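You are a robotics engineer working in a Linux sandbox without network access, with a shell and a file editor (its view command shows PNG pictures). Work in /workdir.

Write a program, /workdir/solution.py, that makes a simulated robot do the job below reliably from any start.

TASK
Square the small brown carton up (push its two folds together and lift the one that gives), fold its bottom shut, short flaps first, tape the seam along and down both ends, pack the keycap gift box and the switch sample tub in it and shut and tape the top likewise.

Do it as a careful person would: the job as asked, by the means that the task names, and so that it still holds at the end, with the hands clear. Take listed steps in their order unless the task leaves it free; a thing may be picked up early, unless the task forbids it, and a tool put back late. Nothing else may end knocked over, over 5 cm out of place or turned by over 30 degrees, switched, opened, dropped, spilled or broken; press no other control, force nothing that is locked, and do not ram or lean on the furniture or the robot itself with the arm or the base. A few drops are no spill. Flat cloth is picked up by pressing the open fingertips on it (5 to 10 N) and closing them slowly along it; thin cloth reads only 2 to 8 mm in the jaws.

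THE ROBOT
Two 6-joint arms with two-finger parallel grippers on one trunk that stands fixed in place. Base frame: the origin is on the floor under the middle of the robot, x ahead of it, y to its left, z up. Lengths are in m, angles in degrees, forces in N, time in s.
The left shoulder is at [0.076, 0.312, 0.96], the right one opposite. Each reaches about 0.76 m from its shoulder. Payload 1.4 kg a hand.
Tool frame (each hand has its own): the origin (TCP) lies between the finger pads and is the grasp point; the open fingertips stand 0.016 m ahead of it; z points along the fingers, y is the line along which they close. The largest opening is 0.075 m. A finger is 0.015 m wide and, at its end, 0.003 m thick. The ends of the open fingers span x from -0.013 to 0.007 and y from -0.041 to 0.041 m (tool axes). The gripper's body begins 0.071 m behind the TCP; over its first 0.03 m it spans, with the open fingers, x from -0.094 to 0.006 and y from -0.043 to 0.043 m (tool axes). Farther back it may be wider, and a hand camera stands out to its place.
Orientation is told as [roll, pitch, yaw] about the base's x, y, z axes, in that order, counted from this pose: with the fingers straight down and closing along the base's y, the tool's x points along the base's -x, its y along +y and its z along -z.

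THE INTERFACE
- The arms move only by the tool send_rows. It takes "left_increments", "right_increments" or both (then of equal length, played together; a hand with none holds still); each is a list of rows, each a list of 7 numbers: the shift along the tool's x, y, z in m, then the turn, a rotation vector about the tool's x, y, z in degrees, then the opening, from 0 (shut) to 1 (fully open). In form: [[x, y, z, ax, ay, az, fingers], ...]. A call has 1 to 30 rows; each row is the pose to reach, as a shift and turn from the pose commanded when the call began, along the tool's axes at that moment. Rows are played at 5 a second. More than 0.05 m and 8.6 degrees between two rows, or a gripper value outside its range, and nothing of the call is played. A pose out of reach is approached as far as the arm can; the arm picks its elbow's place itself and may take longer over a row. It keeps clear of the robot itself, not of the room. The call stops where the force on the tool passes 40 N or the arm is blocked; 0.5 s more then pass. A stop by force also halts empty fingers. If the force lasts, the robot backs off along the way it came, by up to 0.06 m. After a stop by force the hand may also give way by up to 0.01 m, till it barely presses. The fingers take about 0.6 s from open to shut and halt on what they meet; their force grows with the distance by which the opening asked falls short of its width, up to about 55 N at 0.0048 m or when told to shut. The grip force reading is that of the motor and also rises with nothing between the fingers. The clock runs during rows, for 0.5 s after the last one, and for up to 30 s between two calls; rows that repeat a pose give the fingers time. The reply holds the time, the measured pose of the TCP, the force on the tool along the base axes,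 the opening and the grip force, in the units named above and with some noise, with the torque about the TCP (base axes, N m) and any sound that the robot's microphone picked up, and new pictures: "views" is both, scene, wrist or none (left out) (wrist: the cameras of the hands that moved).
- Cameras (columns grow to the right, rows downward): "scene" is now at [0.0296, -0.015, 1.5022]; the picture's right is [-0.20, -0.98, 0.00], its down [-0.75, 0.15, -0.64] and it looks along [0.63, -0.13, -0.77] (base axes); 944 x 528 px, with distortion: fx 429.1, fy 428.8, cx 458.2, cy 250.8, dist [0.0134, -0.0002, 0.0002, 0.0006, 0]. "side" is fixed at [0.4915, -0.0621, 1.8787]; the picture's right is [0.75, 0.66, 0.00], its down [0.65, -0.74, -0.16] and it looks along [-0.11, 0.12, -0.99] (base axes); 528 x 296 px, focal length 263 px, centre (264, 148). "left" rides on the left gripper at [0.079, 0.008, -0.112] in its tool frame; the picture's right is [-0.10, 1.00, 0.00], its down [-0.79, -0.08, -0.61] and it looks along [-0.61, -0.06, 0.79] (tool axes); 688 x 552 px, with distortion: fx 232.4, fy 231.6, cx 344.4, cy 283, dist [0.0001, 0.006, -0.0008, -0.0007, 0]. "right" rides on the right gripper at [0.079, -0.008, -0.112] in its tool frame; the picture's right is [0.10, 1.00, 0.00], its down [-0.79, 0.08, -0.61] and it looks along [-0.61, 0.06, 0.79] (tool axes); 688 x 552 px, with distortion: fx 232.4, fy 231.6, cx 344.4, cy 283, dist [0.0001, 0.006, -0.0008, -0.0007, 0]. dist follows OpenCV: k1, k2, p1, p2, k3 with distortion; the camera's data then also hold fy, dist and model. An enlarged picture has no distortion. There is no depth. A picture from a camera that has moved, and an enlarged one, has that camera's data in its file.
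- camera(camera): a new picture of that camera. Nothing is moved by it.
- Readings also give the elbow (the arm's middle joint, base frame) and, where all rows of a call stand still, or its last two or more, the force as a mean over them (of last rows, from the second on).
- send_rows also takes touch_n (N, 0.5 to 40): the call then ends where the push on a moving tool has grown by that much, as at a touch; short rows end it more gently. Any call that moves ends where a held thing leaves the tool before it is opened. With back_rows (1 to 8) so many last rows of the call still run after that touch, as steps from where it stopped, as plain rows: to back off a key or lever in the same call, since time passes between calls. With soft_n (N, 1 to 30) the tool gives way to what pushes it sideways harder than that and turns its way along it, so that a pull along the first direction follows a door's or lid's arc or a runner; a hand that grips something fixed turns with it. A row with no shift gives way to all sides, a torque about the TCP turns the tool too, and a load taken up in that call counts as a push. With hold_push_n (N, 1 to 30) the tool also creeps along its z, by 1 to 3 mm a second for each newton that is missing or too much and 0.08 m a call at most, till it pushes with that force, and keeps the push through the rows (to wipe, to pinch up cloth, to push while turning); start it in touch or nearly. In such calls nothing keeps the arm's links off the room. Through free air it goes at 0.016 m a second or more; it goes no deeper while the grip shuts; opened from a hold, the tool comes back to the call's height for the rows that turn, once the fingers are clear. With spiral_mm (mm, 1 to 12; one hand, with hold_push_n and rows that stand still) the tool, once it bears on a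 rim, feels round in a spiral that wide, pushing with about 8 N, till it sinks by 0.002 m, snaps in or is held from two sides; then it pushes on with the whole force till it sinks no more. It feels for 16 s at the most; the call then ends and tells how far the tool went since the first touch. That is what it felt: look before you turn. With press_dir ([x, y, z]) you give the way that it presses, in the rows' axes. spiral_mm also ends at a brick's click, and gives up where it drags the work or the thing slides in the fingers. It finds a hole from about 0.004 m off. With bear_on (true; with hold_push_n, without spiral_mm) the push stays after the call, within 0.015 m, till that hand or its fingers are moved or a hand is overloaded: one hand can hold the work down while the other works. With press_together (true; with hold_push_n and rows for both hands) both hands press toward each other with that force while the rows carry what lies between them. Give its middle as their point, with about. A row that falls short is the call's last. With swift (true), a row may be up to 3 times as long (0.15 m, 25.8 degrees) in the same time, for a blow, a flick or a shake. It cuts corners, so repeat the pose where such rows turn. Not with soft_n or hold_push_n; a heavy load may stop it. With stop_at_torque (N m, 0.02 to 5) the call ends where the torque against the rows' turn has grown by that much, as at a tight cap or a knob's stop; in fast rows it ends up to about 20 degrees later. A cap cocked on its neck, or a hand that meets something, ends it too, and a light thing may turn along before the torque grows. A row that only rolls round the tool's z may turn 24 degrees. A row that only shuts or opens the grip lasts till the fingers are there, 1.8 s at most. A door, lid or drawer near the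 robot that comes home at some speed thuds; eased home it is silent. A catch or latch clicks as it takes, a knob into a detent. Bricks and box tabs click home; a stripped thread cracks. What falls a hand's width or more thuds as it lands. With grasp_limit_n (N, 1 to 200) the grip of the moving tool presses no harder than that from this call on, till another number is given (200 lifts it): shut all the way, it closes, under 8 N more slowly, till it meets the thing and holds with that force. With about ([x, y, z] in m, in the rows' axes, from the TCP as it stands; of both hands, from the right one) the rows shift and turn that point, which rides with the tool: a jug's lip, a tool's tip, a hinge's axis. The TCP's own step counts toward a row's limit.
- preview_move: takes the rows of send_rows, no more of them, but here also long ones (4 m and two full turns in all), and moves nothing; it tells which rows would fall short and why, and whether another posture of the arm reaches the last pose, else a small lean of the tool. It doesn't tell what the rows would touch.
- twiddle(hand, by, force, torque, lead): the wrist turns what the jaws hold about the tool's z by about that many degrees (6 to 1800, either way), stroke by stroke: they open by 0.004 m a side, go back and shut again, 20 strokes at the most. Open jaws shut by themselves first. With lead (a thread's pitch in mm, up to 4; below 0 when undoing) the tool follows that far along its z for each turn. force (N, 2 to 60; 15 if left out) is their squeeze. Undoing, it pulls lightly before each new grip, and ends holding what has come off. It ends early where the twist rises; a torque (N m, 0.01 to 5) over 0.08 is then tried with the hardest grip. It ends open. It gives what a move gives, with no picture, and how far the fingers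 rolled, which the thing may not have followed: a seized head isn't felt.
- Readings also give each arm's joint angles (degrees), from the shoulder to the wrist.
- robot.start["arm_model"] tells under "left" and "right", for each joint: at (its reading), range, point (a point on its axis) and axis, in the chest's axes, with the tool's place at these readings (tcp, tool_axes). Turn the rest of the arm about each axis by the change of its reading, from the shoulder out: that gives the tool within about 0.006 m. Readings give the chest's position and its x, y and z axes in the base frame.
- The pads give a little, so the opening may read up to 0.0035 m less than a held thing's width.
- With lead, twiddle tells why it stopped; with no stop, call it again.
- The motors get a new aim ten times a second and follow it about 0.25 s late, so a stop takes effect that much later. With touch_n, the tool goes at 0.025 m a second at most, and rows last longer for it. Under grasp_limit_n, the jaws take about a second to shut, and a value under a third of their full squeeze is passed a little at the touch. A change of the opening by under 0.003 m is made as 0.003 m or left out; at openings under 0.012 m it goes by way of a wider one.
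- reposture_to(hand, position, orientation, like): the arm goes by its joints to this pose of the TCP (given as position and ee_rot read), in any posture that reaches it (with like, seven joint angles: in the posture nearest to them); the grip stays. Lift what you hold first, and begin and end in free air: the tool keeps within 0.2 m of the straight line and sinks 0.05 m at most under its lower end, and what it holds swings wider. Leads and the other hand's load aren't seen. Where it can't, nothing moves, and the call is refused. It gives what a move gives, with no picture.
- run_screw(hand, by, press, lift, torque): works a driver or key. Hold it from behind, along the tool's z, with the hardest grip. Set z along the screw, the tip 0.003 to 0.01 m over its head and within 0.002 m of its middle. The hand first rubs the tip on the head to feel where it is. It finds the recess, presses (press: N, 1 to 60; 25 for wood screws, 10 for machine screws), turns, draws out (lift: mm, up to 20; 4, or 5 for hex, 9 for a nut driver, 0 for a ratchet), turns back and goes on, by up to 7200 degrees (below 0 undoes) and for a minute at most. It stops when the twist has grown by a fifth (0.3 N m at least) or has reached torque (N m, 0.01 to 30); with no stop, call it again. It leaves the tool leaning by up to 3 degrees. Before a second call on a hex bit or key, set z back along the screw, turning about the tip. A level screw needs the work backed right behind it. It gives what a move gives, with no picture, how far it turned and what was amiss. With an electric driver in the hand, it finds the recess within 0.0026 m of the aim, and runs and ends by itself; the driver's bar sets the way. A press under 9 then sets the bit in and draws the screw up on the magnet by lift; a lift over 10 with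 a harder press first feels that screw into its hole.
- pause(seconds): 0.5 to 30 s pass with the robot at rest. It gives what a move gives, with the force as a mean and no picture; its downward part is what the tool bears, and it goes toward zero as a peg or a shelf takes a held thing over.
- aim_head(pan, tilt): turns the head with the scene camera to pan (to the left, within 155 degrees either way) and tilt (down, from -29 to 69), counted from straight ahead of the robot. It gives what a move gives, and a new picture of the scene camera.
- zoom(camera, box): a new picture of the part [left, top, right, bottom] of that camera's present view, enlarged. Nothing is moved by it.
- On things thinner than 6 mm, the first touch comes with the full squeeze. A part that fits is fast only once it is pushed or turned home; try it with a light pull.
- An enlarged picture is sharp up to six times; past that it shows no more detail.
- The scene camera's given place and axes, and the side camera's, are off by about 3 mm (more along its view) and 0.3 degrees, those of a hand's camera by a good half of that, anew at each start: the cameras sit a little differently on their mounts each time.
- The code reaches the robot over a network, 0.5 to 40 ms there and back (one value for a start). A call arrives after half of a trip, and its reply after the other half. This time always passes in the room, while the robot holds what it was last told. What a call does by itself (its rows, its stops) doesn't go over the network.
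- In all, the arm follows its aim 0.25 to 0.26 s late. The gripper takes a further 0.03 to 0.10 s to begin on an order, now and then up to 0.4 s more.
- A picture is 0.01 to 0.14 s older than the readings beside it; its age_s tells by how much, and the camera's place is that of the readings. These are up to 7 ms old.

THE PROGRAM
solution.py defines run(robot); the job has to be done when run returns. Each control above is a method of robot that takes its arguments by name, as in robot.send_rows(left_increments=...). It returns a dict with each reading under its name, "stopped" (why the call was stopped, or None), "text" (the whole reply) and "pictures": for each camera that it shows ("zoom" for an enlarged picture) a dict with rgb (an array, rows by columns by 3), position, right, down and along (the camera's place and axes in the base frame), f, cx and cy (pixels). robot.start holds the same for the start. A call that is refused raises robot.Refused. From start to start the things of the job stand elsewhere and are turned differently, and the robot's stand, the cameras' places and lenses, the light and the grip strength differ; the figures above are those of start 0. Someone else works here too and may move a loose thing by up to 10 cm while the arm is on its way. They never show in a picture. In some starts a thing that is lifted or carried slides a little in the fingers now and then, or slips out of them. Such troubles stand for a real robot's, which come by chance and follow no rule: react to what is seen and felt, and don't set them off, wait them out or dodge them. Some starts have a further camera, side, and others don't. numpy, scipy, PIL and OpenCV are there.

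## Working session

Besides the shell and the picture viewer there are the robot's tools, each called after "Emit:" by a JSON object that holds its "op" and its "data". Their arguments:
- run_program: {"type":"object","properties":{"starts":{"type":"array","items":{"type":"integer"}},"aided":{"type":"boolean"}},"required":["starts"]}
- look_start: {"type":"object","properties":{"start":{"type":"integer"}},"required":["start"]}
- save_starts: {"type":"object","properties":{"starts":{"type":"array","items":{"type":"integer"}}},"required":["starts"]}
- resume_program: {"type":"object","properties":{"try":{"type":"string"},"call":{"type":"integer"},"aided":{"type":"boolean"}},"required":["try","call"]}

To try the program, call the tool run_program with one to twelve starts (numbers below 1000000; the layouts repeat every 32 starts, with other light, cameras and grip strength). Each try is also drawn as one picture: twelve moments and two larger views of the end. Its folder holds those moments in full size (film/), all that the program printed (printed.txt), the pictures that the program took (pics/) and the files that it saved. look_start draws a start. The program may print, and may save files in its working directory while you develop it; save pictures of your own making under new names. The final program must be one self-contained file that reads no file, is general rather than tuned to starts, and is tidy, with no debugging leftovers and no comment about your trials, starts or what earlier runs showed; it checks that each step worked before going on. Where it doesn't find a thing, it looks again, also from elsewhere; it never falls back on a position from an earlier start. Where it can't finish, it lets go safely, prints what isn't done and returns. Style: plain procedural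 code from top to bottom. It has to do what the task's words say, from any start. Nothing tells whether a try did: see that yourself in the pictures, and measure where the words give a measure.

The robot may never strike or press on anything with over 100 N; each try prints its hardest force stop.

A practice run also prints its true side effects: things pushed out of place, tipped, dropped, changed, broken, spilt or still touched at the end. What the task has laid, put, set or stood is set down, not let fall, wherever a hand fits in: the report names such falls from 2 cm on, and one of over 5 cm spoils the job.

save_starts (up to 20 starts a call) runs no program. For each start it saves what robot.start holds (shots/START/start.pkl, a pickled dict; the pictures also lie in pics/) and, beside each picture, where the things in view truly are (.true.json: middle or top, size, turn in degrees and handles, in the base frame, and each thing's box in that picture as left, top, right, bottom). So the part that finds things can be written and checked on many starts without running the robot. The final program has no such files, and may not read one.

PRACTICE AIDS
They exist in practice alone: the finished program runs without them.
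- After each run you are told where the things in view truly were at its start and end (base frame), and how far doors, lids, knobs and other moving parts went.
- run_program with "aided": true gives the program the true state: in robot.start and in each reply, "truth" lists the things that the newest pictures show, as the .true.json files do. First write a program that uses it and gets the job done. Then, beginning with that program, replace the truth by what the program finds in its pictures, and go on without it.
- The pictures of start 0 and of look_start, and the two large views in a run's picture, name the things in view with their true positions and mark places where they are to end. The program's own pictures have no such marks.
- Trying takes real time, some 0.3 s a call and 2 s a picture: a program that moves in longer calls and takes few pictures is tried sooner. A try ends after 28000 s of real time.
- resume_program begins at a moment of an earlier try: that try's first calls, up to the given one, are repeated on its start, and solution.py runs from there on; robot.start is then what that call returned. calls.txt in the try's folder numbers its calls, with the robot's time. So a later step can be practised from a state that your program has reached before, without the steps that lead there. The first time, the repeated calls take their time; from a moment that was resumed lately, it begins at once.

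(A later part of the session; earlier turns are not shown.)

```bash
cd /workdir; cat src/d_tape.py
```

```text
# ---------------------------------------------------------------- the tape gun

# The grip for taping, in the gun's axes: the hand's camera is toward the roller.
GUN_GRIP, GUN_HAND = vec(-0.045, -0.0175, 0), rpy(0, -20, 0) @ rz(180)
GUN_WEIGHT, GUN_BALANCE = 3.6, vec(0.035, -0.003, 0)


def gun_pose(roller, G, force=0 * UP, weight=GUN_WEIGHT):
    """The right hand's pose that has the roller here, pushing with this force; G has the gun's axes."""
    return loaded('right', (roller + G @ (GUN_GRIP - ROLLER), G @ GUN_HAND, 0),
                  (weight * UP, roller + G @ (GUN_BALANCE - ROLLER)), (force, roller))


def on_gun(gun, point):
    return at(gun, TABLE + SIZE['gun'][2] / 2) + rz(gun.yaw) @ (point * vec(1, gun.side, 1))


def gun_at(roll, yaw, side=1):
    x, y, _ = roll - rz(yaw) @ (ROLL * vec(1, side, 1))
    return SimpleNamespace(x=x, y=y, yaw=yaw, side=side)


def on_handle(gun, back, lean, turn):
    """A grip so far back on the lying gun's handle, and leaning along it."""
    return on_gun(gun, vec(-back, -0.0175, -0.003)), rpy(0, lean, gun.yaw) @ rz(turn), 0.6


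def taping_grip(gun):
    return on_gun(gun, GUN_GRIP), rz(gun.yaw) @ GUN_HAND, 0.6


def ease_of(grip):
    return margin('right', grip, shifted(grip, 0.08 * UP))


def grip_gun(grip, force=200):
    """Takes hold of the lying gun's handle, once the hand's camera has shown that it is still there."""
    gun = S.things['gun']
    for up in (0.07, 0.055):
        travel('right', shifted(grip, up * UP))
        seen = sighting('gun', 'right') or sighting('gun') or gun
        check(np.linalg.norm(on_gun(seen, ROLL) - on_gun(gun, ROLL)) < 0.025 and abs(seen.yaw - gun.yaw) < 18, 'the tape gun has been moved')
    move({'right': [grip]}, step=0.015, touch_n=20)
    shut_on('right', 'the tape gun', force, 0.014, 0.026)
    S.gun_home = S.gun_home or gun


def leave_gun():
    release('right', 0.6)
    move({'right': [shifted(aim_of('right'), back=0.07)]})


def steering(gun, goal):
    """The stages of the gun's way to the goal, as far as one grip can slide it, and that grip's style."""
    start, end = on_gun(gun, ROLL), on_gun(goal, ROLL)
    stages = [gun_at(start + k * (end - start), gun.yaw + k * wrap(goal.yaw - gun.yaw), gun.side) for k in np.linspace(0, 1, 12)]
    styles = [(0.07 + 0.055 * k * k, -28 - 22 * k, 0) for k in np.linspace(0, 1, 11)] + [(0.1, 0, 0)] + [(0.1, lean, 180) for lean in (-15, 5, 25)]

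    def worth(style):
        grips = [on_handle(stage, *style) for stage in stages]
        eases = [min(8, ease_of(grip), 1000 * gap_to_block(balls('right', grip), *block_of('carton'))) for grip in grips]
        count = next((i for i, ease in enumerate(eases) if ease < 0.5), len(eases))
        return count, min(eases[:count], default=0)

    style = max(styles, key=worth)
    return stages[:worth(style)[0]], style


def draw_gun_near(gun, goal):
    """Takes the handle of a gun that lies far out between slanting jaws, and draws it some way toward the goal."""
    handle = on_gun(gun, vec(-0.075, -0.0175, 0.009))
    grips = [(handle, leaned('right', handle, rpy(0, 0, gun.yaw + turn), 4), 1) for turn in (0, 180)]
    grip = max(grips, key=lambda grip: min(margin('right', grip), 1000 * clearance('right', grip, but=['gun'])))
    travel('right', shifted(grip, back=0.08))
    move({'right': [grip]}, step=0.012)
    shut_on('right', 'the tape gun', 10, 0.014, 0.05)
    drawn = shifted(grip, 0.13 * unit(at(goal, handle[2]) - handle), opening=0)
    move({'right': [drawn]}, step=0.012)
    release('right', 1)
    move({'right': [shifted(drawn, back=0.08, opening=1)]})


def turn_gun_over(gun):
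    """Lifts the gun by its handle's end till it hangs, turns it round and lays it down on its other side."""
    def arc(gun, lean, turn):
        foot, R, _ = on_handle(gun, 0.125, lean, turn)
        return [(foot + vec(1 - cos(a), 1 - cos(a), sin(a)) * (vec(0.41, -0.46, TABLE + 0.3) - foot), R, 0) for a in range(0, 91, 10)]

    grip_gun(on_handle(gun, 0.125, 0, 0), 12)
    S.things['gun'] = goal = gun_at(on_gun(gun, ROLL), gun.yaw)
    move({'right': arc(gun, 0, 0)}, step=0.015)
    travel('right', arc(goal, 0, 180)[-1], but=['gun'])
    call('pause', seconds=2)
    shut_on('right', 'the tape gun', 200, 0.014, 0.026)
    move({'right': arc(goal, -28, 180)[::-1]}, step=0.012, turn=4)
    leave_gun()


def gun_place(side=1):
    """Where the gun lies ready, turned so that the hand can take it the way it is used."""
    roll = vec(min(0.5, S.edge + 0.19), max(-0.52, on_gun(S.gun_home or S.things['gun'], ROLL)[1]), 0)
    yaw = max(range(30, 100, 5), key=lambda yaw: min(16, ease_of(taping_grip(gun_at(roll, yaw)))))
    return gun_at(roll, yaw, side)


def bring_gun(place):
    """Slides the gun to a place by its handle; one that has fallen may have to be drawn near and turned over first."""
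    for _ in range(6):
        gun = find('gun')
        goal = place if gun.side > 0 else gun_place(-1)
        stages, style = steering(gun, goal)
        if apart(gun, goal) < 0.025 and abs(wrap(gun.yaw - goal.yaw)) < 12:
            if gun.side > 0:
                return
            turn_gun_over(gun)
        elif len(stages) > 1:
            grip_gun(on_handle(gun, *style))
            grips = [shifted(on_handle(stage, *style), opening=0) for stage in stages]
            move({'right': [shifted(grip, 0.003 * UP) for grip in grips[:-1]] + grips[-1:]})
            S.things['gun'] = stages[-1]
            leave_gun()
        else:
            draw_gun_near(gun, goal)
        stand_by('right')
    raise Trouble('the tape gun does not come along')


def ready_gun():
    gun = find('gun')
    if gun.side < 0 or ease_of(taping_grip(gun)) < 7 or apart(gun, gun_place()) > 0.12:
        bring_gun(gun_place())


def put_gun_back():
    bring_gun(S.gun_home)


def hub_in_hand():
    """How far the right hand's camera sees the hub of the held gun's roll from its proper place, in the gun's axes."""
    picture, (p, R) = corrected('right', wrist_picture('right')), tool('right')
    G = R @ GUN_HAND.T
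    hub = p + G @ (ROLL + 0.026 * UP - GUN_GRIP)
    grid = ground(np.arange(-0.06, 0.03, 0.0003), np.arange(-0.05, 0.05, 0.0003)) * vec(1, 1, 0)
    teal = cv2.remap(np.float32(picture['rgb'] @ vec(-1, 1, 0)), np.float32(project(picture, hub + grid @ G.T)), None, cv2.INTER_LINEAR)
    _, patches = cv2.connectedComponents(np.uint8(cv2.GaussianBlur(teal, (0, 0), 1.5) > 0.4 * np.percentile(teal, 75)))
    check(patches[200, 167], 'the tape gun has slipped in the hand')
    least, most = (end(grid[patches == patches[200, 167]], axis=0) for end in (np.min, np.max))
    radius, eye = (most[1] - least[1]) / 2, G.T @ (picture['position'] - hub)
    return eye + 0.0368 / radius * (least + vec(radius, radius, 0) - eye)


def take_gun():
    gun = find('gun')
    grip_gun(taping_grip(gun))
    S.hub = hub_in_hand()
    body = [(ROLLER + z * UP, 0.013) for z in (-0.018, 0.018)] + [(ROLL + 0.03 * heading(a), 0.027) for a in range(0, 360, 60)]
    body += [(vec(x, -0.0175, 0), 0.015) for x in (-0.14, -0.1)]
    take_along('right', 'gun', [np.r_[on_gun(gun, point), radius] for point, radius in body])
    move({'right': [gun_pose(on_gun(gun, ROLLER) + 0.08 * UP, rz(gun.yaw))]}, step=0.015)


def roller_slip():
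    """How far the roller is from its proper place in the hand, given that the gun sags by turning between the pads."""
    hub = hub_in_hand()
    sag = (hub - S.hub)[2] / (ROLL - GUN_GRIP)[0]
    check(abs(sag) < 0.2 and abs(hub[0]) < 0.02, 'the tape gun has slipped in the hand')
    return vec(hub[0] + 0.026 * sag, 0, S.hub[2] + sag * (ROLLER - GUN_GRIP)[0])


def lay_gun_down():
    gun = S.things['gun']
    roller, G = on_gun(gun, ROLLER), rz(gun.yaw)
    travel('right', gun_pose(roller + 0.08 * UP, G), but=['gun'])
    move({'right': [gun_pose(roller + 0.012 * UP, G)]}, step=0.015)
    move({'right': [gun_pose(roller, G, weight=0)]}, step=0.004)
    leave_gun()


def tape_seam(carton):
    """Rolls the tape up the right end, along the seam and down the left end, and cuts it there."""
    Q, top = rz(carton.yaw + 90), at(carton, hinge(carton, 'far')[0][2] + 0.002)
    end, bias, slip = 0.1255, np.zeros(3), np.zeros(3)

    def pose(x, z, tilt, force=(0, 0)):
        G = Q @ ry(tilt) @ np.array([[0, -1, 0], [0, 0, 1], [-1, 0, 0]])
        return gun_pose(top + Q @ (vec(x, 0, z) + bias) - G @ slip, G, Q @ vec(force[0], 0, force[1]))

    def roll_to(x, z, tilt, force=(0, 0), tries=1, near=0.005):
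        """Brings the roller to x along the seam and z above the top, making up for what it trails; gives its true z."""
        free = vec(force[0] == 0, 1, force[1] == 0)
        for _ in range(tries):
            move({'right': [pose(x, z, tilt, force)]}, step=0.006, turn=3)
            p, R = tool('right')
            roller = Q.T @ (p + R @ GUN_HAND.T @ (ROLLER + slip - GUN_GRIP) - top)
            miss = free * (vec(x, 0, z) - roller)
            bias[:] = np.clip(bias + 0.6 * miss, -0.03, 0.03) * (0.5 + 0.5 * free)
            if abs(miss).max() < near:
                break
        return roller[2]

    def tape_came(where):
        check('rip' in S.heard, f'no tape was laid {where}')
        S.heard = ''

    travel('right', pose(-end - 0.012, 0.03, 8), but=['gun'])
    slip = roller_slip()
    roll_to(-end - 0.012, 0.02, 5)
    roll_to(-end - 0.012, -0.055, 2, tries=2)
    S.heard = ''
    roll_to(-end, -0.055, 0, (5, 0))
    roll_to(-end, -0.02, 0, (5, 0))
    roll_to(-end, -0.012, 0, (1.2, 0))
    tape_came('on the first end')
    roll_to(-end, 0.014, 0, (0.6, 0), tries=4)
    roll_to(-0.1, 0.012, 0, (0, -0.7), tries=3, near=0.008)
    for x in (-0.085, -0.04, 0):
        roll_to(x, 0.012, 0, (0, -6))
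    tape_came('on the seam')
    S.tape = 'begun'
    move({'left': [astride_seam(carton, 0.5, 0.012), shifted(astride_seam(carton, 0.3, 0.03), 0.03 * Q[:, 0])]}, step=0.01)
    travel('left', beside_seam(carton, 0.025), but=['gun'])
    move({'left': [beside_seam(carton, 0, 14)]}, step=0.008)
    seen, slip = sighting('carton', turn=4) or carton, roller_slip()
    if apart(seen, carton) < 0.012:
        top = at(seen, top[2])
    level = np.median([roll_to(x, 0.012, tilt, (0, -6)) for x, tilt in ((0.04, 15), (0.07, 35), (0.09, 48))]) + 0.001
    roll_to(0.106, 0.012, 50, (0, -6), tries=2, near=0.004)
    roll_to(0.108, 0.012, 50, (0, -2))
    tape_came("on the seam's second half")
    check(any(roll_to(end + beyond, 0, 50, (-0.5, -0.5)) < level - 0.005 for beyond in np.arange(0, 0.03, 0.005)), 'the roller does not get over the end')
    roll_to(end, level - 0.02, 50, (-1.5, 0), tries=3, near=0.003)
    # The tape rips off the roll once for each 2 cm; tilting the gun back then brings its blade onto the tape.
    for z in (level - 0.02, -0.03, -0.048, -0.058, -0.068):
        roll_to(end, z, 49, (-5, 0))
        if z < -0.04 and S.heard.count('rip') > 2:
            break
    laid, S.heard, tilt = 'rip' in S.heard, '', 47
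    while laid and tilt > (35 if 'snap' in S.heard else 29):
        tilt -= 6
        roll_to(end, z - 0.01, tilt, (-5, 0))
    roll_to(end + 0.015, z - 0.01, tilt)
    move({'right': [pose(end + 0.018, -0.04, 40), pose(end + 0.018, 0.05, 35)]}, step=0.015)
    move({'left': [beside_seam(carton, 0.05)]}, step=0.01)
    check(laid, 'no tape was laid on the second end')
    check('snap' in S.heard, 'the tape was not cut')
    S.tape = 'cut'


def check_tape(carton):
    """The whole seam, and the left end below it, have to be of a deeper colour than the card beside them."""
    top = at(carton, hinge(carton, 'far')[0][2] + 0.002)
    picture = scene_picture(top, 0.3)
    depth = colours(picture, 1.5)[..., 1:].sum(axis=2)

    def contrast(start, end):
        lines = np.array([np.linspace((x, *start), (x, *end), 21) for x in (-0.045, -0.005, 0.005, 0.045)])
        values = depth[lookup(depth, project(picture, top + lines @ rz(carton.yaw).T))]
        return values[1:3] - np.median(values[::3])

    check(np.percentile(contrast((-0.1, 0), (0.1, 0)), 15) > 0.22, 'the tape does not lie along the seam')
    check(contrast((0.1136, -0.027), (0.1136, -0.037)).mean() > 0.045 or S.tries > 1, 'the tape does not reach down the end')


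def shut_and_tape():
    if S.tape != 'cut':
        ready_gun()
        hold_shut(slid_to(SimpleNamespace(**taping_place()), 0.025, 5) if S.tape else fold_long_flaps())
        take_gun()
        tape_seam(S.things['carton'])
        lay_gun_down()
    stand_by(*HANDS)
    S.tape = 'begun'
    check_tape(find('carton'))
    S.tape = None


# ---------------------------------------------------------------- turning the carton over

def on_end(hand, pivot, yaw, gap, roll=0, squeeze=0, weight=0):
    """Shut fingertips on an end wall, on the axis through the pivot, and rolled about that axis."""
    lean, swing, turn = (-45, 42, -30) if hand == 'left' else (42, 50, 70)
    inward = -SIDE[hand] * heading(yaw + 90)
    tip = pivot - (0.1135 + gap) * inward
    R = leaned(hand, tip, axes(rz(yaw) @ ry(roll - swing) @ rx(lean) @ -UP, rz(yaw) @ ry(roll) @ vec(-1, 0, -0.3)) @ rz(turn), 8)
    return fingertips(hand, tip - 0.007 * np.sign(R[:, 0] @ inward) * R[:, 0], R, squeeze * inward + weight * UP)


def tip_over():
    """Lifts the carton between two fingertips, so that it swings round, and lays it down with its open end toward the robot."""
    make_room()
    goal = changed(S.things['carton'], x=work_place()['x'], y=-0.04, yaw=10)
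    carton = slid_to(goal, 0.05, 12)
    start = at(carton, TABLE + 0.116) - 0.038 * heading(carton.yaw)
    end = vec(max(0.455, S.edge + 0.095), -0.03, TABLE + 0.118)
    high = end + vec(-0.07, -0.012, 0.057)

    def slack(pivot, yaw, roll):
        """How far the fingertips stand outside the places asked for."""
        return np.mean([(tool(hand)[0] - on_end(hand, pivot, yaw, gap, roll)[0]) @ heading(yaw + 90) * SIDE[hand] for hand in HANDS])

    def carry(*stages):
        move({hand: [on_end(hand, pivot, yaw, gap, roll, 8, 0.45) for pivot, yaw, roll in stages] for hand in HANDS}, step=0.005, turn=2.5)

    for hand in HANDS:
        travel(hand, on_end(hand, start + 0.02 * UP, carton.yaw, 0.04))
    check_unmoved('carton')
    move({hand: [on_end(hand, start, carton.yaw, 0.012)] for hand in HANDS}, step=0.02)
    gap = 0
    for _ in range(5):
        move({hand: [on_end(hand, start, carton.yaw, gap, 0, 8)] for hand in HANDS}, step=0.005)
        gap += (outside := slack(start, carton.yaw, 0))
        if outside > -0.002:
            break
    check(gap > -0.015, 'the fingertips do not meet the carton')
    carry(*((start + vec(k, k, k**0.8) * (high - start), carton.yaw + k * (goal.yaw - carton.yaw), 55 * k) for k in np.linspace(0, 1, 8)))
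    call('pause', seconds=2)
    pivot = high
    if slack(high, goal.yaw, 55) > -0.006:
        pivot = end
        carry(*((end + vec(k, k, k**0.7) * (high - end), goal.yaw, 55) for k in np.linspace(1, 0, 6)))
    move({hand: [on_end(hand, pivot, goal.yaw, 0.012, 55), on_end(hand, pivot + 0.03 * UP, goal.yaw, 0.05, 55)] for hand in HANDS}, step=0.008)
    x, y, _ = end + 0.01 * heading(goal.yaw)
    S.things['carton'] = lying = changed(goal, x=x, y=y, lying=True, sealed=True, shear=90, **dict.fromkeys(FLAPS, 0))
    stand_by(*HANDS)
    check(recognise(goal, lying).lying, 'the carton has not swung round')


# ---------------------------------------------------------------- packing

def open_carton():
    return find('carton', **dict.fromkeys(FLAPS, (-20, 20)))


def way_inside(carton, name, spot, lean, dodge=0):
    """Poses that take an item down to a spot of the carton's floor; the hand leans to pass between the flaps, and dodges what is inside."""
    place = at(carton, TABLE + 2 * BOARD + SIZE[name][2] - 0.012 + 0.026 * abs(sin(lean))) + rz(carton.yaw) @ spot

    def plan(turn):
        R = turn_by(-lean * heading(carton.yaw + 90)) @ rpy(0, 0, carton.yaw + turn)
        points = {back: place - back * R[:, 2] + dodge * (back < 0.04) * heading(carton.yaw) for back in (0.19, 0.12, 0.05, 0.03, 0.01, 0)}
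        return [(p, leaned('left', p + 0.016 * R[:, 2], R, 10 + 40 * back), 0) for back, p in points.items()]

    return max(plan(90), plan(-90), key=lambda poses: margin('left', *poses))


def leave_inside(way):
    release('left', 0.82)
    move({'left': [shifted(pose, opening=0.82) for pose in way[-3::-1]]}, step=0.015)
    stand_by('left')


def pack(name, spot, lean, dodge=0):
    drag_to(work_place())
    carton = open_carton()
    upright = (0, -4, 4), (0,) if name == 'tub' else (0, -4, 4)
    if best_grip(name, find(name), *upright)[0] < -50:
        set_aside(name)
    pick_up(name, *upright)
    way = way_inside(carton, name, spot, lean, dodge)
    travel('left', way[0], but=[name])
    check_unmoved('carton')
    move({'left': way[1:-1]}, step=0.012)
    move({'left': way[-1:]}, step=0.004)
    check(holds('left'), f'the {name} has slipped out')
    check(tool('left')[0][2] < way[-1][0][2] + 0.01, f'the {name} does not go down')
    del S.things[name]
    leave_inside(way)


def pack_gift_box():
    """The gift box has to lie midway between the end walls, or a short flap can't swing past it."""
    spot = vec(0.035, 0.001, 0)
    if 'gift box' in S.things:
        pack('gift box', spot, 12)
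    for shifts in range(3):
        carton = open_carton()
        x, y, _ = at(carton, 0) + rz(carton.yaw) @ spot
        box = seen_inside(carton, 'gift box', SimpleNamespace(x=x, y=y, yaw=carton.yaw + 90))
        check(box or S.tries > 1, 'the gift box is not to be seen in the carton')
        short, miss, _ = vec(x - box.x, y - box.y, 0) @ rz(carton.yaw) if box else 0 * UP
        if short < 0.005 and abs(miss) < 0.0035 + 0.001 * shifts or shifts + S.tries > 2:
            return
        way = [shifted(pose, opening=0.9) for pose in way_inside(carton, 'gift box', spot + vec(min(0.003, 0.001 - short), 0, 0), 12)]
        travel('left', way[0])
        move({'left': way[1:-3]}, step=0.015)
        move({'left': way[-3:]}, step=0.006, touch_n=20)
        shut_on('left', 'the gift box', 10, 0.045, 0.06)
        way = way_inside(carton, 'gift box', spot + vec(0.002, np.clip(miss, -0.012, 0.012), 0), 12)
        move({'left': [shifted(way[-1], 0.004 * UP), way[-1]]}, step=0.003)
        leave_inside(way)


def pack_tub():
    if 'tub' in S.things:
        pack('tub', vec(-0.028 - 0.003 * S.tries, 0, 0), -3, -0.006)
```

```bash
cd /workdir; cat src/b_vision.py
```

```text
# ---------------------------------------------------------------- models of the things

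FLAPS = ('far', 'left', 'near', 'right')
ROLLER, ROLL = vec(0.142, -0.050, 0), vec(0.036, 0.009, 0)      # in the gun's axes, from its middle

# Tints, log(red / green) and log(green / blue), counted from the table's, and their spread.
TINTS = {'card': (0.015, 0.05, 0.1), 'green': (-0.26, -0.03, 0.09),
         'white': (-0.16, -0.2, 0.07), 'teal': (-0.95, -0.2, 0.3)}


def carton_frame(carton):
    """Middle and axes of the carton: x across it, y along it, z toward the flaps being worked on."""
    if carton.lying:
        return at(carton, TABLE + BOARD + 0.075 * sin(carton.shear)), rz(carton.yaw) @ ry(-90)
    return at(carton, TABLE + (0.053 if carton.sealed else 0.1265)), rz(carton.yaw)


def hinge(carton, flap):
    """The middle of a flap's crease and the way toward the carton's inside."""
    middle, M = carton_frame(carton)
    across, s = vec(sin(carton.shear), -cos(carton.shear), 0), 1 if flap in ('far', 'left') else -1
    if flap in ('far', 'near'):
        return middle + M @ (s * HALF_WIDTH * across + HEIGHT / 2 * UP), -s * M[:, 0]
    return middle + M @ vec(0, s * HALF_LENGTH, HEIGHT / 2 - 0.004), -s * M @ np.cross(UP, across)


def carton_faces(carton):
    """Inner and outer faces of the four walls and the eight flaps."""
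    middle, M = carton_frame(carton)
    a, b = 0.075 * vec(sin(carton.shear), -cos(carton.shear), 0), vec(0, 0.11, 0)
    panels = []
    for flap, centre, along in zip(FLAPS, (a, b, -a, -b), (b, -a, -b, a)):
        out = unit(vec(along[1], -along[0], 0))
        centre, crease = centre + BOARD / 2 * out, HEIGHT / 2 - 0.004 * (flap in ('left', 'right'))
        panels.append((centre - crease * UP, along, 2 * crease * UP, out))
        for up, angle in ((UP, getattr(carton, flap)), (-UP, 90 * carton.sealed)):
            c, s = cos(angle), sin(angle)
            panels.append((centre + crease * up, along - 0.0025 * unit(along), 0.076 * (c * up - s * out), c * out + s * up))
    foot, along, rise, out = np.array(panels).transpose(1, 0, 2)
    quads = np.stack([foot - along, foot + along, foot + along + rise, foot - along + rise], axis=1)
    return middle + np.concatenate([quads + s * BOARD / 2 * out[:, None] for s in (1, -1)]) @ M.T


def disc(middle, radius):
    return [middle + radius * heading(a) for a in np.arange(0, 360, 22.5)]


def model(name, thing):
    """The thing's faces (an array of flat polygons) and the tint that they should show."""
    if name == 'carton':
        return carton_faces(thing), 'card'
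    corners = np.array([[-1, -1, 0], [1, -1, 0], [1, 1, 0], [-1, 1, 0]])
    if name == 'gift box':
        foot = corners * SIZE[name] / 2
        top = foot + SIZE[name][2] * UP
        faces, tint = [top] + [[foot[i - 1], foot[i], top[i], top[i - 1]] for i in range(4)], 'green'
    elif name == 'tub':
        faces, tint = [disc(SIZE[name][2] * UP, SIZE[name][0] / 2)], 'white'
    else:
        grip = vec(-0.0895, -0.0155, 0.046) + corners * vec(0.0635, 0.01, 0)
        handle = np.vstack([np.linspace(grip[i - 1], grip[i], 4, endpoint=False) for i in range(4)])
        hub = disc(ROLL + 0.055 * UP, 0.0375)
        if thing.side < 0:      # upside down, its side plate covers most of the hub
            handle, hub = np.minimum(handle, (-0.037, 1, 0.04)), np.maximum(hub, (-1, 0.024, 0))
        faces, tint = np.array([handle, hub, disc(ROLLER + 0.057 * UP, 0.012)]) * vec(1, thing.side, 1), 'teal'
    return at(thing, TABLE) + np.array(faces) @ rz(thing.yaw).T, tint


# ---------------------------------------------------------------- seeing

def project(picture, points):
    d = points - picture['position']
    depth = np.maximum(d @ picture['along'], 0.01)
    x, y = np.clip(d @ picture['right'] / depth, -4, 4), np.clip(d @ picture['down'] / depth, -4, 4)
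    if picture.get('dist') is not None:
        k1, k2, p1, p2, k3 = picture['dist']
        r2 = x * x + y * y
        gain = 1 + r2 * (k1 + r2 * (k2 + r2 * k3))
        x, y = x * gain + 2 * p1 * x * y + p2 * (r2 + 2 * x * x), y * gain + p1 * (r2 + 2 * y * y) + 2 * p2 * x * y
    return np.stack([picture['cx'] + picture['f'] * x, picture['cy'] + picture.get('fy', picture['f']) * y], axis=-1)


def colours(picture, blur):
    """Brightness and the two tints, as logarithms."""
    red, green, blue = cv2.split(np.log(cv2.GaussianBlur(picture['rgb'].astype(np.float32), (0, 0), blur) + 4))
    return np.dstack([green, red - green, green - blue])


def lookup(image, uv):
    """Row and column of the pixels at uv; what is outside falls on the border."""
    return np.clip(uv[..., 1] + 0.5, 0, image.shape[0] - 1).astype(int), np.clip(uv[..., 0] + 0.5, 0, image.shape[1] - 1).astype(int)


def ground(xs, ys):
    return np.stack(np.meshgrid(xs, ys, [TABLE], indexing='ij'), axis=-1)[:, :, 0]


def studied(picture):
    """Adds to a picture the distance to the next edge of each of 12 directions, and its tints."""
    image = colours(picture, 1.0) * np.float32([1, 2, 2])
    gx, gy = (cv2.Sobel(image, cv2.CV_32F, *d, scale=1 / 8) for d in ((1, 0), (0, 1)))
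    c2, s2 = (gx * gx - gy * gy).sum(axis=2), 2 * (gx * gy).sum(axis=2)
    strength, normal = np.hypot(c2, s2)**0.5, np.arctan2(s2, c2) / 2
    low = max(0.006, 2 * np.median(strength))
    edges = cv2.Canny(*(np.int16(4000 * strength * f(normal)) for f in (np.cos, np.sin)), 4000 * low, 8000 * low, L2gradient=True)
    way = np.degrees(normal) + 90
    distance = [cv2.distanceTransform(np.uint8((edges == 0) | (abs(wrap(way - 15 * k, 180)) > 16)), cv2.DIST_L2, 3) for k in range(12)]
    tint = colours(picture, 2.0)[..., 1:]
    table = lookup(tint, project(picture, ground(S.edge + np.arange(0.02, FREE_DEPTH, 0.01), np.arange(-0.5, 0.4, 0.01))))
    wood = tint[table][(tint[table] > 0.06).all(axis=2) & (picture['shown'][table] > 0)]
    check(len(wood) > 10, 'the table is not to be seen')
    return {**picture, 'distance': np.dstack(distance), 'tint': tint - np.median(wood, axis=0)}


def likeness(picture, tint):
    """From -1 to 1: how well each pixel matches a tint."""
    if tint not in picture:
        d = picture['tint'] - np.float32(TINTS[tint][:2])
        picture[tint] = 2 * np.exp(-(d * d).sum(axis=2) / TINTS[tint][2]**2 / 2) - 1
    return picture[tint]


def samples(picture, faces, reach):
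    """Visible points of the faces' edges (with direction and length) and insides (with area), in pixels."""
    eye, middle = picture['position'], faces.mean(axis=1)
    k = (np.arange(32 // faces.shape[1]) + 0.5)[:, None] / (32 // faces.shape[1])
    rim = faces[:, :, None] + k * (np.roll(faces, -1, axis=1) - faces)[:, :, None]
    points = np.stack([middle[:, None, None] + part * (rim - middle[:, None, None]) for part in (1, 0.5, 0.87)])
    corner = project(picture, faces) @ [1, 1j]
    side = np.roll(corner, -1, axis=1) - corner
    area = abs(((corner - corner.mean(axis=1, keepdims=True)).conj() * side).imag) / 4
    rays = (points - eye).reshape(-1, 3)
    normal = np.cross(faces[:, 0] - middle, faces[:, 1] - middle)
    behind = abs(rays @ normal.T) > 1.001 * abs(((middle - eye) * normal).sum(axis=1))
    turn = (rays @ np.cross(faces - eye, np.roll(faces, -1, axis=1) - eye).transpose(1, 2, 0)) > 0
    seen = ~(behind & (turn.all(axis=0) | ~turn.any(axis=0))).any(axis=1).reshape(points.shape[:-1])
    side, area = (np.repeat(v[..., None] / len(k), len(k), axis=2) for v in (side, area))
    rim, side = rim[seen[0]], side[seen[0]] + 1e-6
    # Edges that fall on one another in the picture count as one.
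    spot, length = np.complex64(project(picture, rim) @ [1, 1j]), abs(side)
    back = np.complex64(length / side)
    off = (spot - spot[:, None]) * back[:, None]
    i, j = np.nonzero((abs(off.imag) < 2.5 * reach) & (abs(off.real) < length.max(initial=0)))
    shared = np.clip((length[i] + length[j]) / 2 - abs(off.real[i, j]), 0, np.minimum(length[i], length[j]))
    crowd = np.bincount(i, shared / (1 + (off.imag[i, j] / reach)**4) * (abs((back[i] / back[j]).imag) < 0.3), len(rim)) / length
    way = np.round(np.angle(side, deg=True) / 15).astype(int) % 12
    return (rim, way, length / crowd), (points[1:][seen[1:]], np.stack([area, area])[seen[1:]])


def agreement(picture, name, thing, reach, shifts=np.zeros((1, 3))):
    """For each shift of the thing: a score, the share that is in view, and how well its edges and its tint fit."""
    faces, tint = model(name, thing)
    (rim, way, length), (inside, area) = samples(picture, faces, reach)
    rim, inside = (lookup(picture['rgb'], project(picture, points + shifts[:, None])) for points in (rim, inside))
    on_rim, on_face = picture['shown'][rim] * length, picture['shown'][inside] * area
    edges = (on_rim / (1 + (picture['distance'][(*rim, way)] / reach)**2)).sum(axis=1)
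    colour = (on_face * likeness(picture, tint)[inside]).sum(axis=1)
    on_rim, on_face = on_rim.sum(axis=1) + 1, on_face.sum(axis=1) + 1
    score = edges - 0.3 * on_rim + 1.5 * colour / np.sqrt(area.sum())
    return score, on_rim / length.sum(), edges / on_rim, (1 + colour / on_face) / 2


def altered(thing, key, value):
    """The thing with one measure changed; the shear leaves the upper wall, which is best seen, in its place."""
    slide = 0.075 * (cos(value) - cos(thing.shear)) if key == 'shear' else 0
    x, y, _ = at(thing, 0) + slide * heading(thing.yaw + 90)
    return changed(thing, **{'x': x, 'y': y, key: value})


def refined(picture, name, thing, free, reaches):
    """Climbs to the best values of the thing's free measures."""
    pixel = np.linalg.norm(at(thing, TABLE) - picture['position']) / picture['f']
    lever = {'x': 1, 'y': 1, 'yaw': np.radians(SIZE.get(name, (0.25,))[0] / 2)}
    for reach in reaches:
        best = agreement(picture, name, thing, reach)[0][0]
        for _ in range(6):
            before = best
            for key in free:
                step = 0.4 * reach * pixel / lever.get(key, np.radians(FLAP))
                for s in (step, -step):
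                    trial = altered(thing, key, getattr(thing, key) + s)
                    score = agreement(picture, name, trial, reach)[0][0]
                    if score > best:
                        thing, best = trial, score
                        break
            if best == before:
                break
    score, in_view, edges, colour = (v[0] for v in agreement(picture, name, thing, 2))
    return changed(thing, score=score, in_view=in_view, edges=edges, colour=colour)


def fit(picture, name, guess, window, turn, spans={}):
    """The thing's best pose within a window (x, y) and a turn of the guess; spans has its other measures' ranges."""
    pixel = np.linalg.norm(at(guess, TABLE) - picture['position']) / picture['f']
    pitch = 0.01 if name == 'carton' else 0.006
    shifts = ground(*(np.arange(-(w // pitch), w // pitch + 1) * pitch for w in window)).reshape(-1, 3) * vec(1, 1, 0)
    trials = []
    shapes = [guess] + [changed(guess, shear=shear) for shear in np.arange(*spans.get('shear', (0, 0)), 8)]
    for shape, by in itertools.product(shapes, np.linspace(-turn, turn, 1 + 2 * int(turn / (8 if name == 'gift box' else 4)))):
        scores = agreement(picture, name, changed(shape, yaw=guess.yaw + by), 0.7 * pitch / pixel, shifts)[0]
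        x, y, _ = at(guess, 0) + shifts[scores.argmax()]
        trials.append(changed(shape, x=x, y=y, yaw=guess.yaw + by, score=scores.max()))
    pose = ('x', 'y') + ('yaw',) * (turn > 0) + ('shear',) * ('shear' in spans)
    trials = [refined(picture, name, trial, pose, (5, 3)) for trial in sorted(trials, key=lambda t: -t.score)[:4]]
    thing = max(trials, key=lambda t: t.score)
    for reach in (4, 2):
        for key, (low, high) in spans.items():
            trials = [altered(thing, key, value) for value in np.arange(low, high, reach)]
            thing = max(trials + [thing], key=lambda t: agreement(picture, name, t, reach)[0][0])
        thing = refined(picture, name, thing, dict.fromkeys(pose + tuple(spans)), (reach, reach / 2))
    return thing


def plain_to_see(name, thing):
    edges, colour = (0.38, 0.45) if name == 'carton' else (0.6, max(0.05, 0.93 - thing.edges))
    return thing.in_view > 0.4 and thing.edges > edges and thing.colour > colour


def table_edge(picture):
    """How far ahead the table begins: the farthest long step from its dark side up to its top."""
    xs = np.arange(0.2, 0.5, 0.001)
    light = colours(picture, 1.0)[lookup(picture['rgb'], project(picture, ground(xs, np.arange(-0.5, 0.5, 0.01))))][..., 0]
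    steps = np.flatnonzero(np.percentile(light[6:] - light[:-6], 55, axis=1) > 0.25)
    check(len(steps), "the table's edge is not to be seen")
    return xs[steps[-1]]


def scene_picture(point, half):
    """An enlarged picture of the scene camera that reaches so far to either side of the point."""
    height, width = S.head['rgb'].shape[:2]
    dx = min(width / 2, half * S.head['f'] / np.linalg.norm(point - S.head['position']))
    span = vec(dx, dx * height / width)
    middle = np.clip(project(S.head, point), span, vec(width, height) - span)
    picture = call('zoom', camera='scene', box=np.r_[middle - span, middle + span].tolist())['pictures']['zoom']
    shown = np.pad(np.ones(np.array(picture['rgb'].shape[:2]) - 6, np.uint8), 3)
    for hand in HANDS:
        arm = balls(hand, (*tool(hand), S.opening[hand]))
        spots = project(picture, arm[:, :3]).astype(np.int32)
        radii = (arm[:, 3] + 0.006) * picture['f'] / np.linalg.norm(arm[:, :3] - picture['position'], axis=1)
        cv2.fillConvexPoly(shown, cv2.convexHull(spots[:24]), 0)
        for spot, radius in zip(spots.tolist(), radii):
            cv2.circle(shown, spot, int(radius), 0, -1)
    return {**picture, 'shown': shown}


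def wrist_picture(hand):
    """A picture of the hand's camera; what the hand itself covers does not count as shown."""
    picture = call('camera', camera=hand)['pictures'][hand]
    v, u = np.indices(np.array(picture['rgb'].shape[:2]) - 6)
    shown = (v < 235) | (abs(u - 344) > np.interp(v, [235, 350, 440, 470], [100, 215, 200, 140]))
    return {**picture, 'shown': np.pad(np.uint8(shown), 3), 'reading': reading(hand)}


def corrected(hand, picture, slack=np.zeros(6)):
    """A wrist camera's picture with the camera where it truly was."""
    (p0, R0), error = picture['reading'], S.error[hand]
    p, R = pose_at(hand, drawn_angles(hand, p0, R0))
    p, R = p + slack[:3] + R @ error[9:12], turn_by(slack[3:] + np.r_[error[12:], 0]) @ R
    turned = {key: R @ R0.T @ picture[key] for key in ('right', 'down', 'along')}
    return {**picture, **turned, 'position': p + R @ R0.T @ (picture['position'] - p0), 'tool': p}


def sighting(name, hand=None, turn=16, **spans):
    """The thing as the scene camera or a hand's camera shows it near where it is believed to be, else None."""
    guess = S.things[name]
    picture = corrected(hand, wrist_picture(hand)) if hand else scene_picture(at(guess, TABLE + 0.05), 0.42)
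    thing = fit(studied(picture), name, guess, (0.115, 0.115), {'tub': 0, 'gift box': 88}.get(name, turn), spans)
    return thing if plain_to_see(name, thing) else None


def fallen_gun():
    """The gun wherever it has fallen, however turned and on either side, else None."""
    middle = vec(S.edge + 0.22, -0.35, TABLE)
    picture = studied(scene_picture(middle, 0.6))
    guesses = (SimpleNamespace(x=middle[0], y=middle[1], yaw=yaw, side=side) for yaw in (0, 180) for side in (1, -1))
    gun = max((fit(picture, 'gun', guess, (0.25, 0.35), 88) for guess in guesses), key=lambda gun: gun.score)
    return gun if plain_to_see('gun', gun) else None


def find(name, **spans):
    """Looks for a thing with the scene camera; failing that, again with the arms away, then with a hand's camera."""
    thing = sighting(name, **spans)
    if thing is None or thing.in_view < 0.6:
        park(*HANDS)
        thing = sighting(name, turn=48, **spans)
    if name == 'gun' and (thing is None or thing.edges < 0.68):
        thing = fallen_gun()
    if thing is None:
        hand = HANDS[int(S.things[name].y < 0)]
        way = bearing(at(S.things[name], 0) - shoulder(hand))
        travel(hand, (shoulder(hand) + 0.27 * heading(way) + 0.05 * UP, rpy(0, -8, way), S.opening[hand]))
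        thing = sighting(name, hand, turn=48, **spans)
    check(thing, f'the {name} is not to be seen')
    S.things[name] = thing
    return thing


def seen_inside(carton, name, guess):
    """An item on the open carton's floor, as the scene camera shows it between the flaps, else None."""
    picture = studied(scene_picture(at(carton, TABLE + 0.05), 0.42))
    mouth = project(picture, carton_faces(carton)[1:12:3, 2:].reshape(-1, 3)).astype(np.int32)
    picture['shown'] &= cv2.erode(cv2.fillConvexPoly(np.zeros_like(picture['shown']), cv2.convexHull(mouth), 1), np.ones((17, 17), np.uint8))
    picture['position'] = picture['position'] - 2 * BOARD * UP
    thing = max((fit(picture, name, guess, window, 8) for window in ((0, 0), (0.04, 0.04))), key=lambda thing: thing.edges)
    return thing if plain_to_see(name, thing) or thing.in_view > 0.25 and thing.edges > 0.8 else None


def recognise(*guesses):
    """Which of several guesses at the carton's shape and place the scene camera bears out best."""
    picture = studied(scene_picture(at(guesses[0], TABLE + 0.05), 0.42))
    S.things['carton'] = max((fit(picture, 'carton', guess, (0.115, 0.115), 24) for guess in guesses), key=lambda thing: thing.edges)
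    return S.things['carton']


def apart(a, b):
    return np.hypot(a.x - b.x, a.y - b.y)


def check_unmoved(name):
    thing = sighting(name)
    if thing and apart(thing, S.things[name]) > 0.012:
        S.things[name] = thing
        raise Trouble(f'the {name} has been moved')


# ---------------------------------------------------------------- calibrating the arms

def from_above(picture, points):
    """The picture laid onto a grid of points, and where it has something to show."""
    uv, rays = project(picture, points), points - picture['position']
    shown = (picture['shown'][lookup(picture['rgb'], uv)] > 0) & (-rays[..., 2] > 0.3 * np.linalg.norm(rays, axis=2))
    return cv2.remap(picture['colours'], np.float32(uv), None, cv2.INTER_LINEAR) * np.float32([1, 3, 2]), shown


def detail(image, shown):
    """The image's detail of a few pixels' size, with its contrast evened out."""
    weight = np.float32(shown)[..., None]

    def blur(a, size):
        a, w = (cv2.GaussianBlur(b, (0, 0), size).reshape(b.shape) for b in (a * weight, weight))
        return a / (w + 1e-4)

    band = blur(image, 1.6) - blur(image, 5)
    return band / np.sqrt(blur((band * band).sum(axis=2, keepdims=True), 7) + 0.0004)


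def mismatch(view, points, seen, shown):
    """Normal equations for the shift and turn that lay a wrist picture on the scene camera's, and how well they match."""
    image, both = from_above(view, points)
    both &= shown
    a, b = detail(seen, both), detail(image, both)
    use = cv2.erode(np.uint8(both), np.ones((5, 5), np.uint8)) > 0
    use[1::2] = False
    slope = np.stack(np.gradient(a + b, axis=(0, 1)), axis=3)[use] / (2 * (points[1, 0, 0] - points[0, 0, 0]))
    rays = (points[use] - view['position'])[:, None]
    moved = np.eye(6)[:, :3] + np.cross(np.radians(np.eye(6)[:, 3:]), (points[use] - view['tool'])[:, None])
    weight = 0.6 / (1 + cv2.GaussianBlur(((a - b)**2).sum(axis=2), (0, 0), 4)[use, None] / 0.3)
    J = (weight[..., None] * slope @ (moved - rays * moved[..., 2:] / rays[..., 2:])[..., :2].transpose(0, 2, 1)).reshape(-1, 6)
    a, b = a[use], b[use]
    return J.T @ J, J.T @ (weight * (b - a)).ravel(), (a * b).sum() / np.sqrt((a * a).sum() * (b * b).sum() + 1e-9)


def solve_error(hand, views, scene):
    """Finds the arm's error: joint offsets, shift, the camera's shift on its mount and a common tilt of the views.

    Each view has some slack of its own besides. Gives how well the pictures then match."""
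    carton = S.things['carton']
    prior = 1 / np.repeat([0.7, 2.5, 4, 0.012, 0.002, 0.4], [3, 2, 1, 3, 3, 2])**2
    firmness, slack = np.diag(1 / np.repeat([0.001, 0.25], 3)**2), np.zeros((len(views), 6))
    links = [np.c_[jacobian(hand, drawn_angles(hand, *view['reading'])), np.eye(6)[:, :3],
                   np.eye(6)[:, :3] @ view['reading'][1], np.eye(6)[:, 3:5]] for view in views]
    views, scene = [{**view, 'colours': colours(view, 0.6)} for view in views], {**scene, 'colours': colours(scene, 1.2)}
    for pitch in (0.012, 0.008, 0.005, 0.003, 0.002, 0.0013):
        points = ground(np.arange(S.edge - 0.04, S.edge + FREE_DEPTH, pitch), carton.y + np.arange(-0.3, 0.36, pitch))
        x, y, _ = ((points - at(carton, 0)) @ rz(carton.yaw)).transpose(2, 0, 1)
        on_carton = (abs(x) < 0.127) & (abs(y) < 0.186)
        points[..., 2] += on_carton * np.interp(y, [0.035, 0.185], [0.0125, 0.007])
        seen, shown = from_above(scene, points)
        shown &= on_carton | (points[..., 0] > S.edge + 0.004)
        for _ in range(8):
            H, g, match = map(np.array, zip(*(mismatch(corrected(hand, view, own), points, seen, shown)
                                              for view, own in zip(views, slack))))
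            give, pull, T = np.linalg.inv(H + firmness), g - slack @ firmness, np.array(links)
            step = np.linalg.solve(np.einsum('vij,vik->jk', T, (H - H @ give @ H) @ T) + np.diag(prior),
                                   np.einsum('vij,vi->j', T, g - (H @ give @ pull[..., None])[..., 0]) - prior * S.error[hand])
            slack += (give @ (pull[..., None] - H @ T @ step[:, None]))[..., 0]
            S.error[hand] = S.error[hand] + step
            if abs(step[:6]).max() < 25 * pitch:
                break
    return np.median(match)


def viewpoints(hand, count=8):
    """Poses, as unlike as may be, from which the hand's camera sees most of the flat carton."""
    carton, chance, poses = S.things['carton'], np.random.default_rng(0), []
    marks = at(carton, TABLE) + ground([-0.125, 0, 0.125], np.linspace(-0.185, 0.185, 5))[..., :2] @ rz(carton.yaw)[:, :2].T
    obstacles, other_arm = blocks(), balls(other(hand), aim_of(other(hand)))
    for _ in range(4000):
        p = chance.uniform((0.25, -0.3, 0.82), (0.5, 0.15, 1.0))
        R = rpy(chance.uniform(-45, 45), chance.uniform(-45, 10), bearing(p - shoulder(hand))) @ rz(chance.uniform(-100, 100))
        x, y, z = ((marks.reshape(-1, 3) - p) @ R - vec(0.079, 0, -0.112)).dot(ry(-37.6)).T
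        if len(poses) < 50 and ((abs(y) < 1.4 * z) & (x < 1.1 * z) & (x > -0.2 * z - 0.5 * abs(y))).sum() > 8 and margin(hand, (p, R)) > 8:
            arm = balls(hand, (p, R, 1))
            if min(gap_between(arm, other_arm), *(gap_to_block(arm, *block) for block in obstacles)) > 0.06:
                poses.append((p, R, 1))
    check(len(poses) > count, f'the {hand} hand has no view of the carton')
    q = np.array([angles(hand, pose) for pose in poses])
    unlike, chosen = np.linalg.norm((q[:, None] - q) * vec(2, 1.5, 1.5, 1, 1, 0.6), axis=2), [0]
    while len(chosen) < count:
        chosen.append(unlike[chosen].min(axis=0).argmax())
    return [poses[i] for i in sorted(chosen, key=lambda i: q[i, 5])]
```

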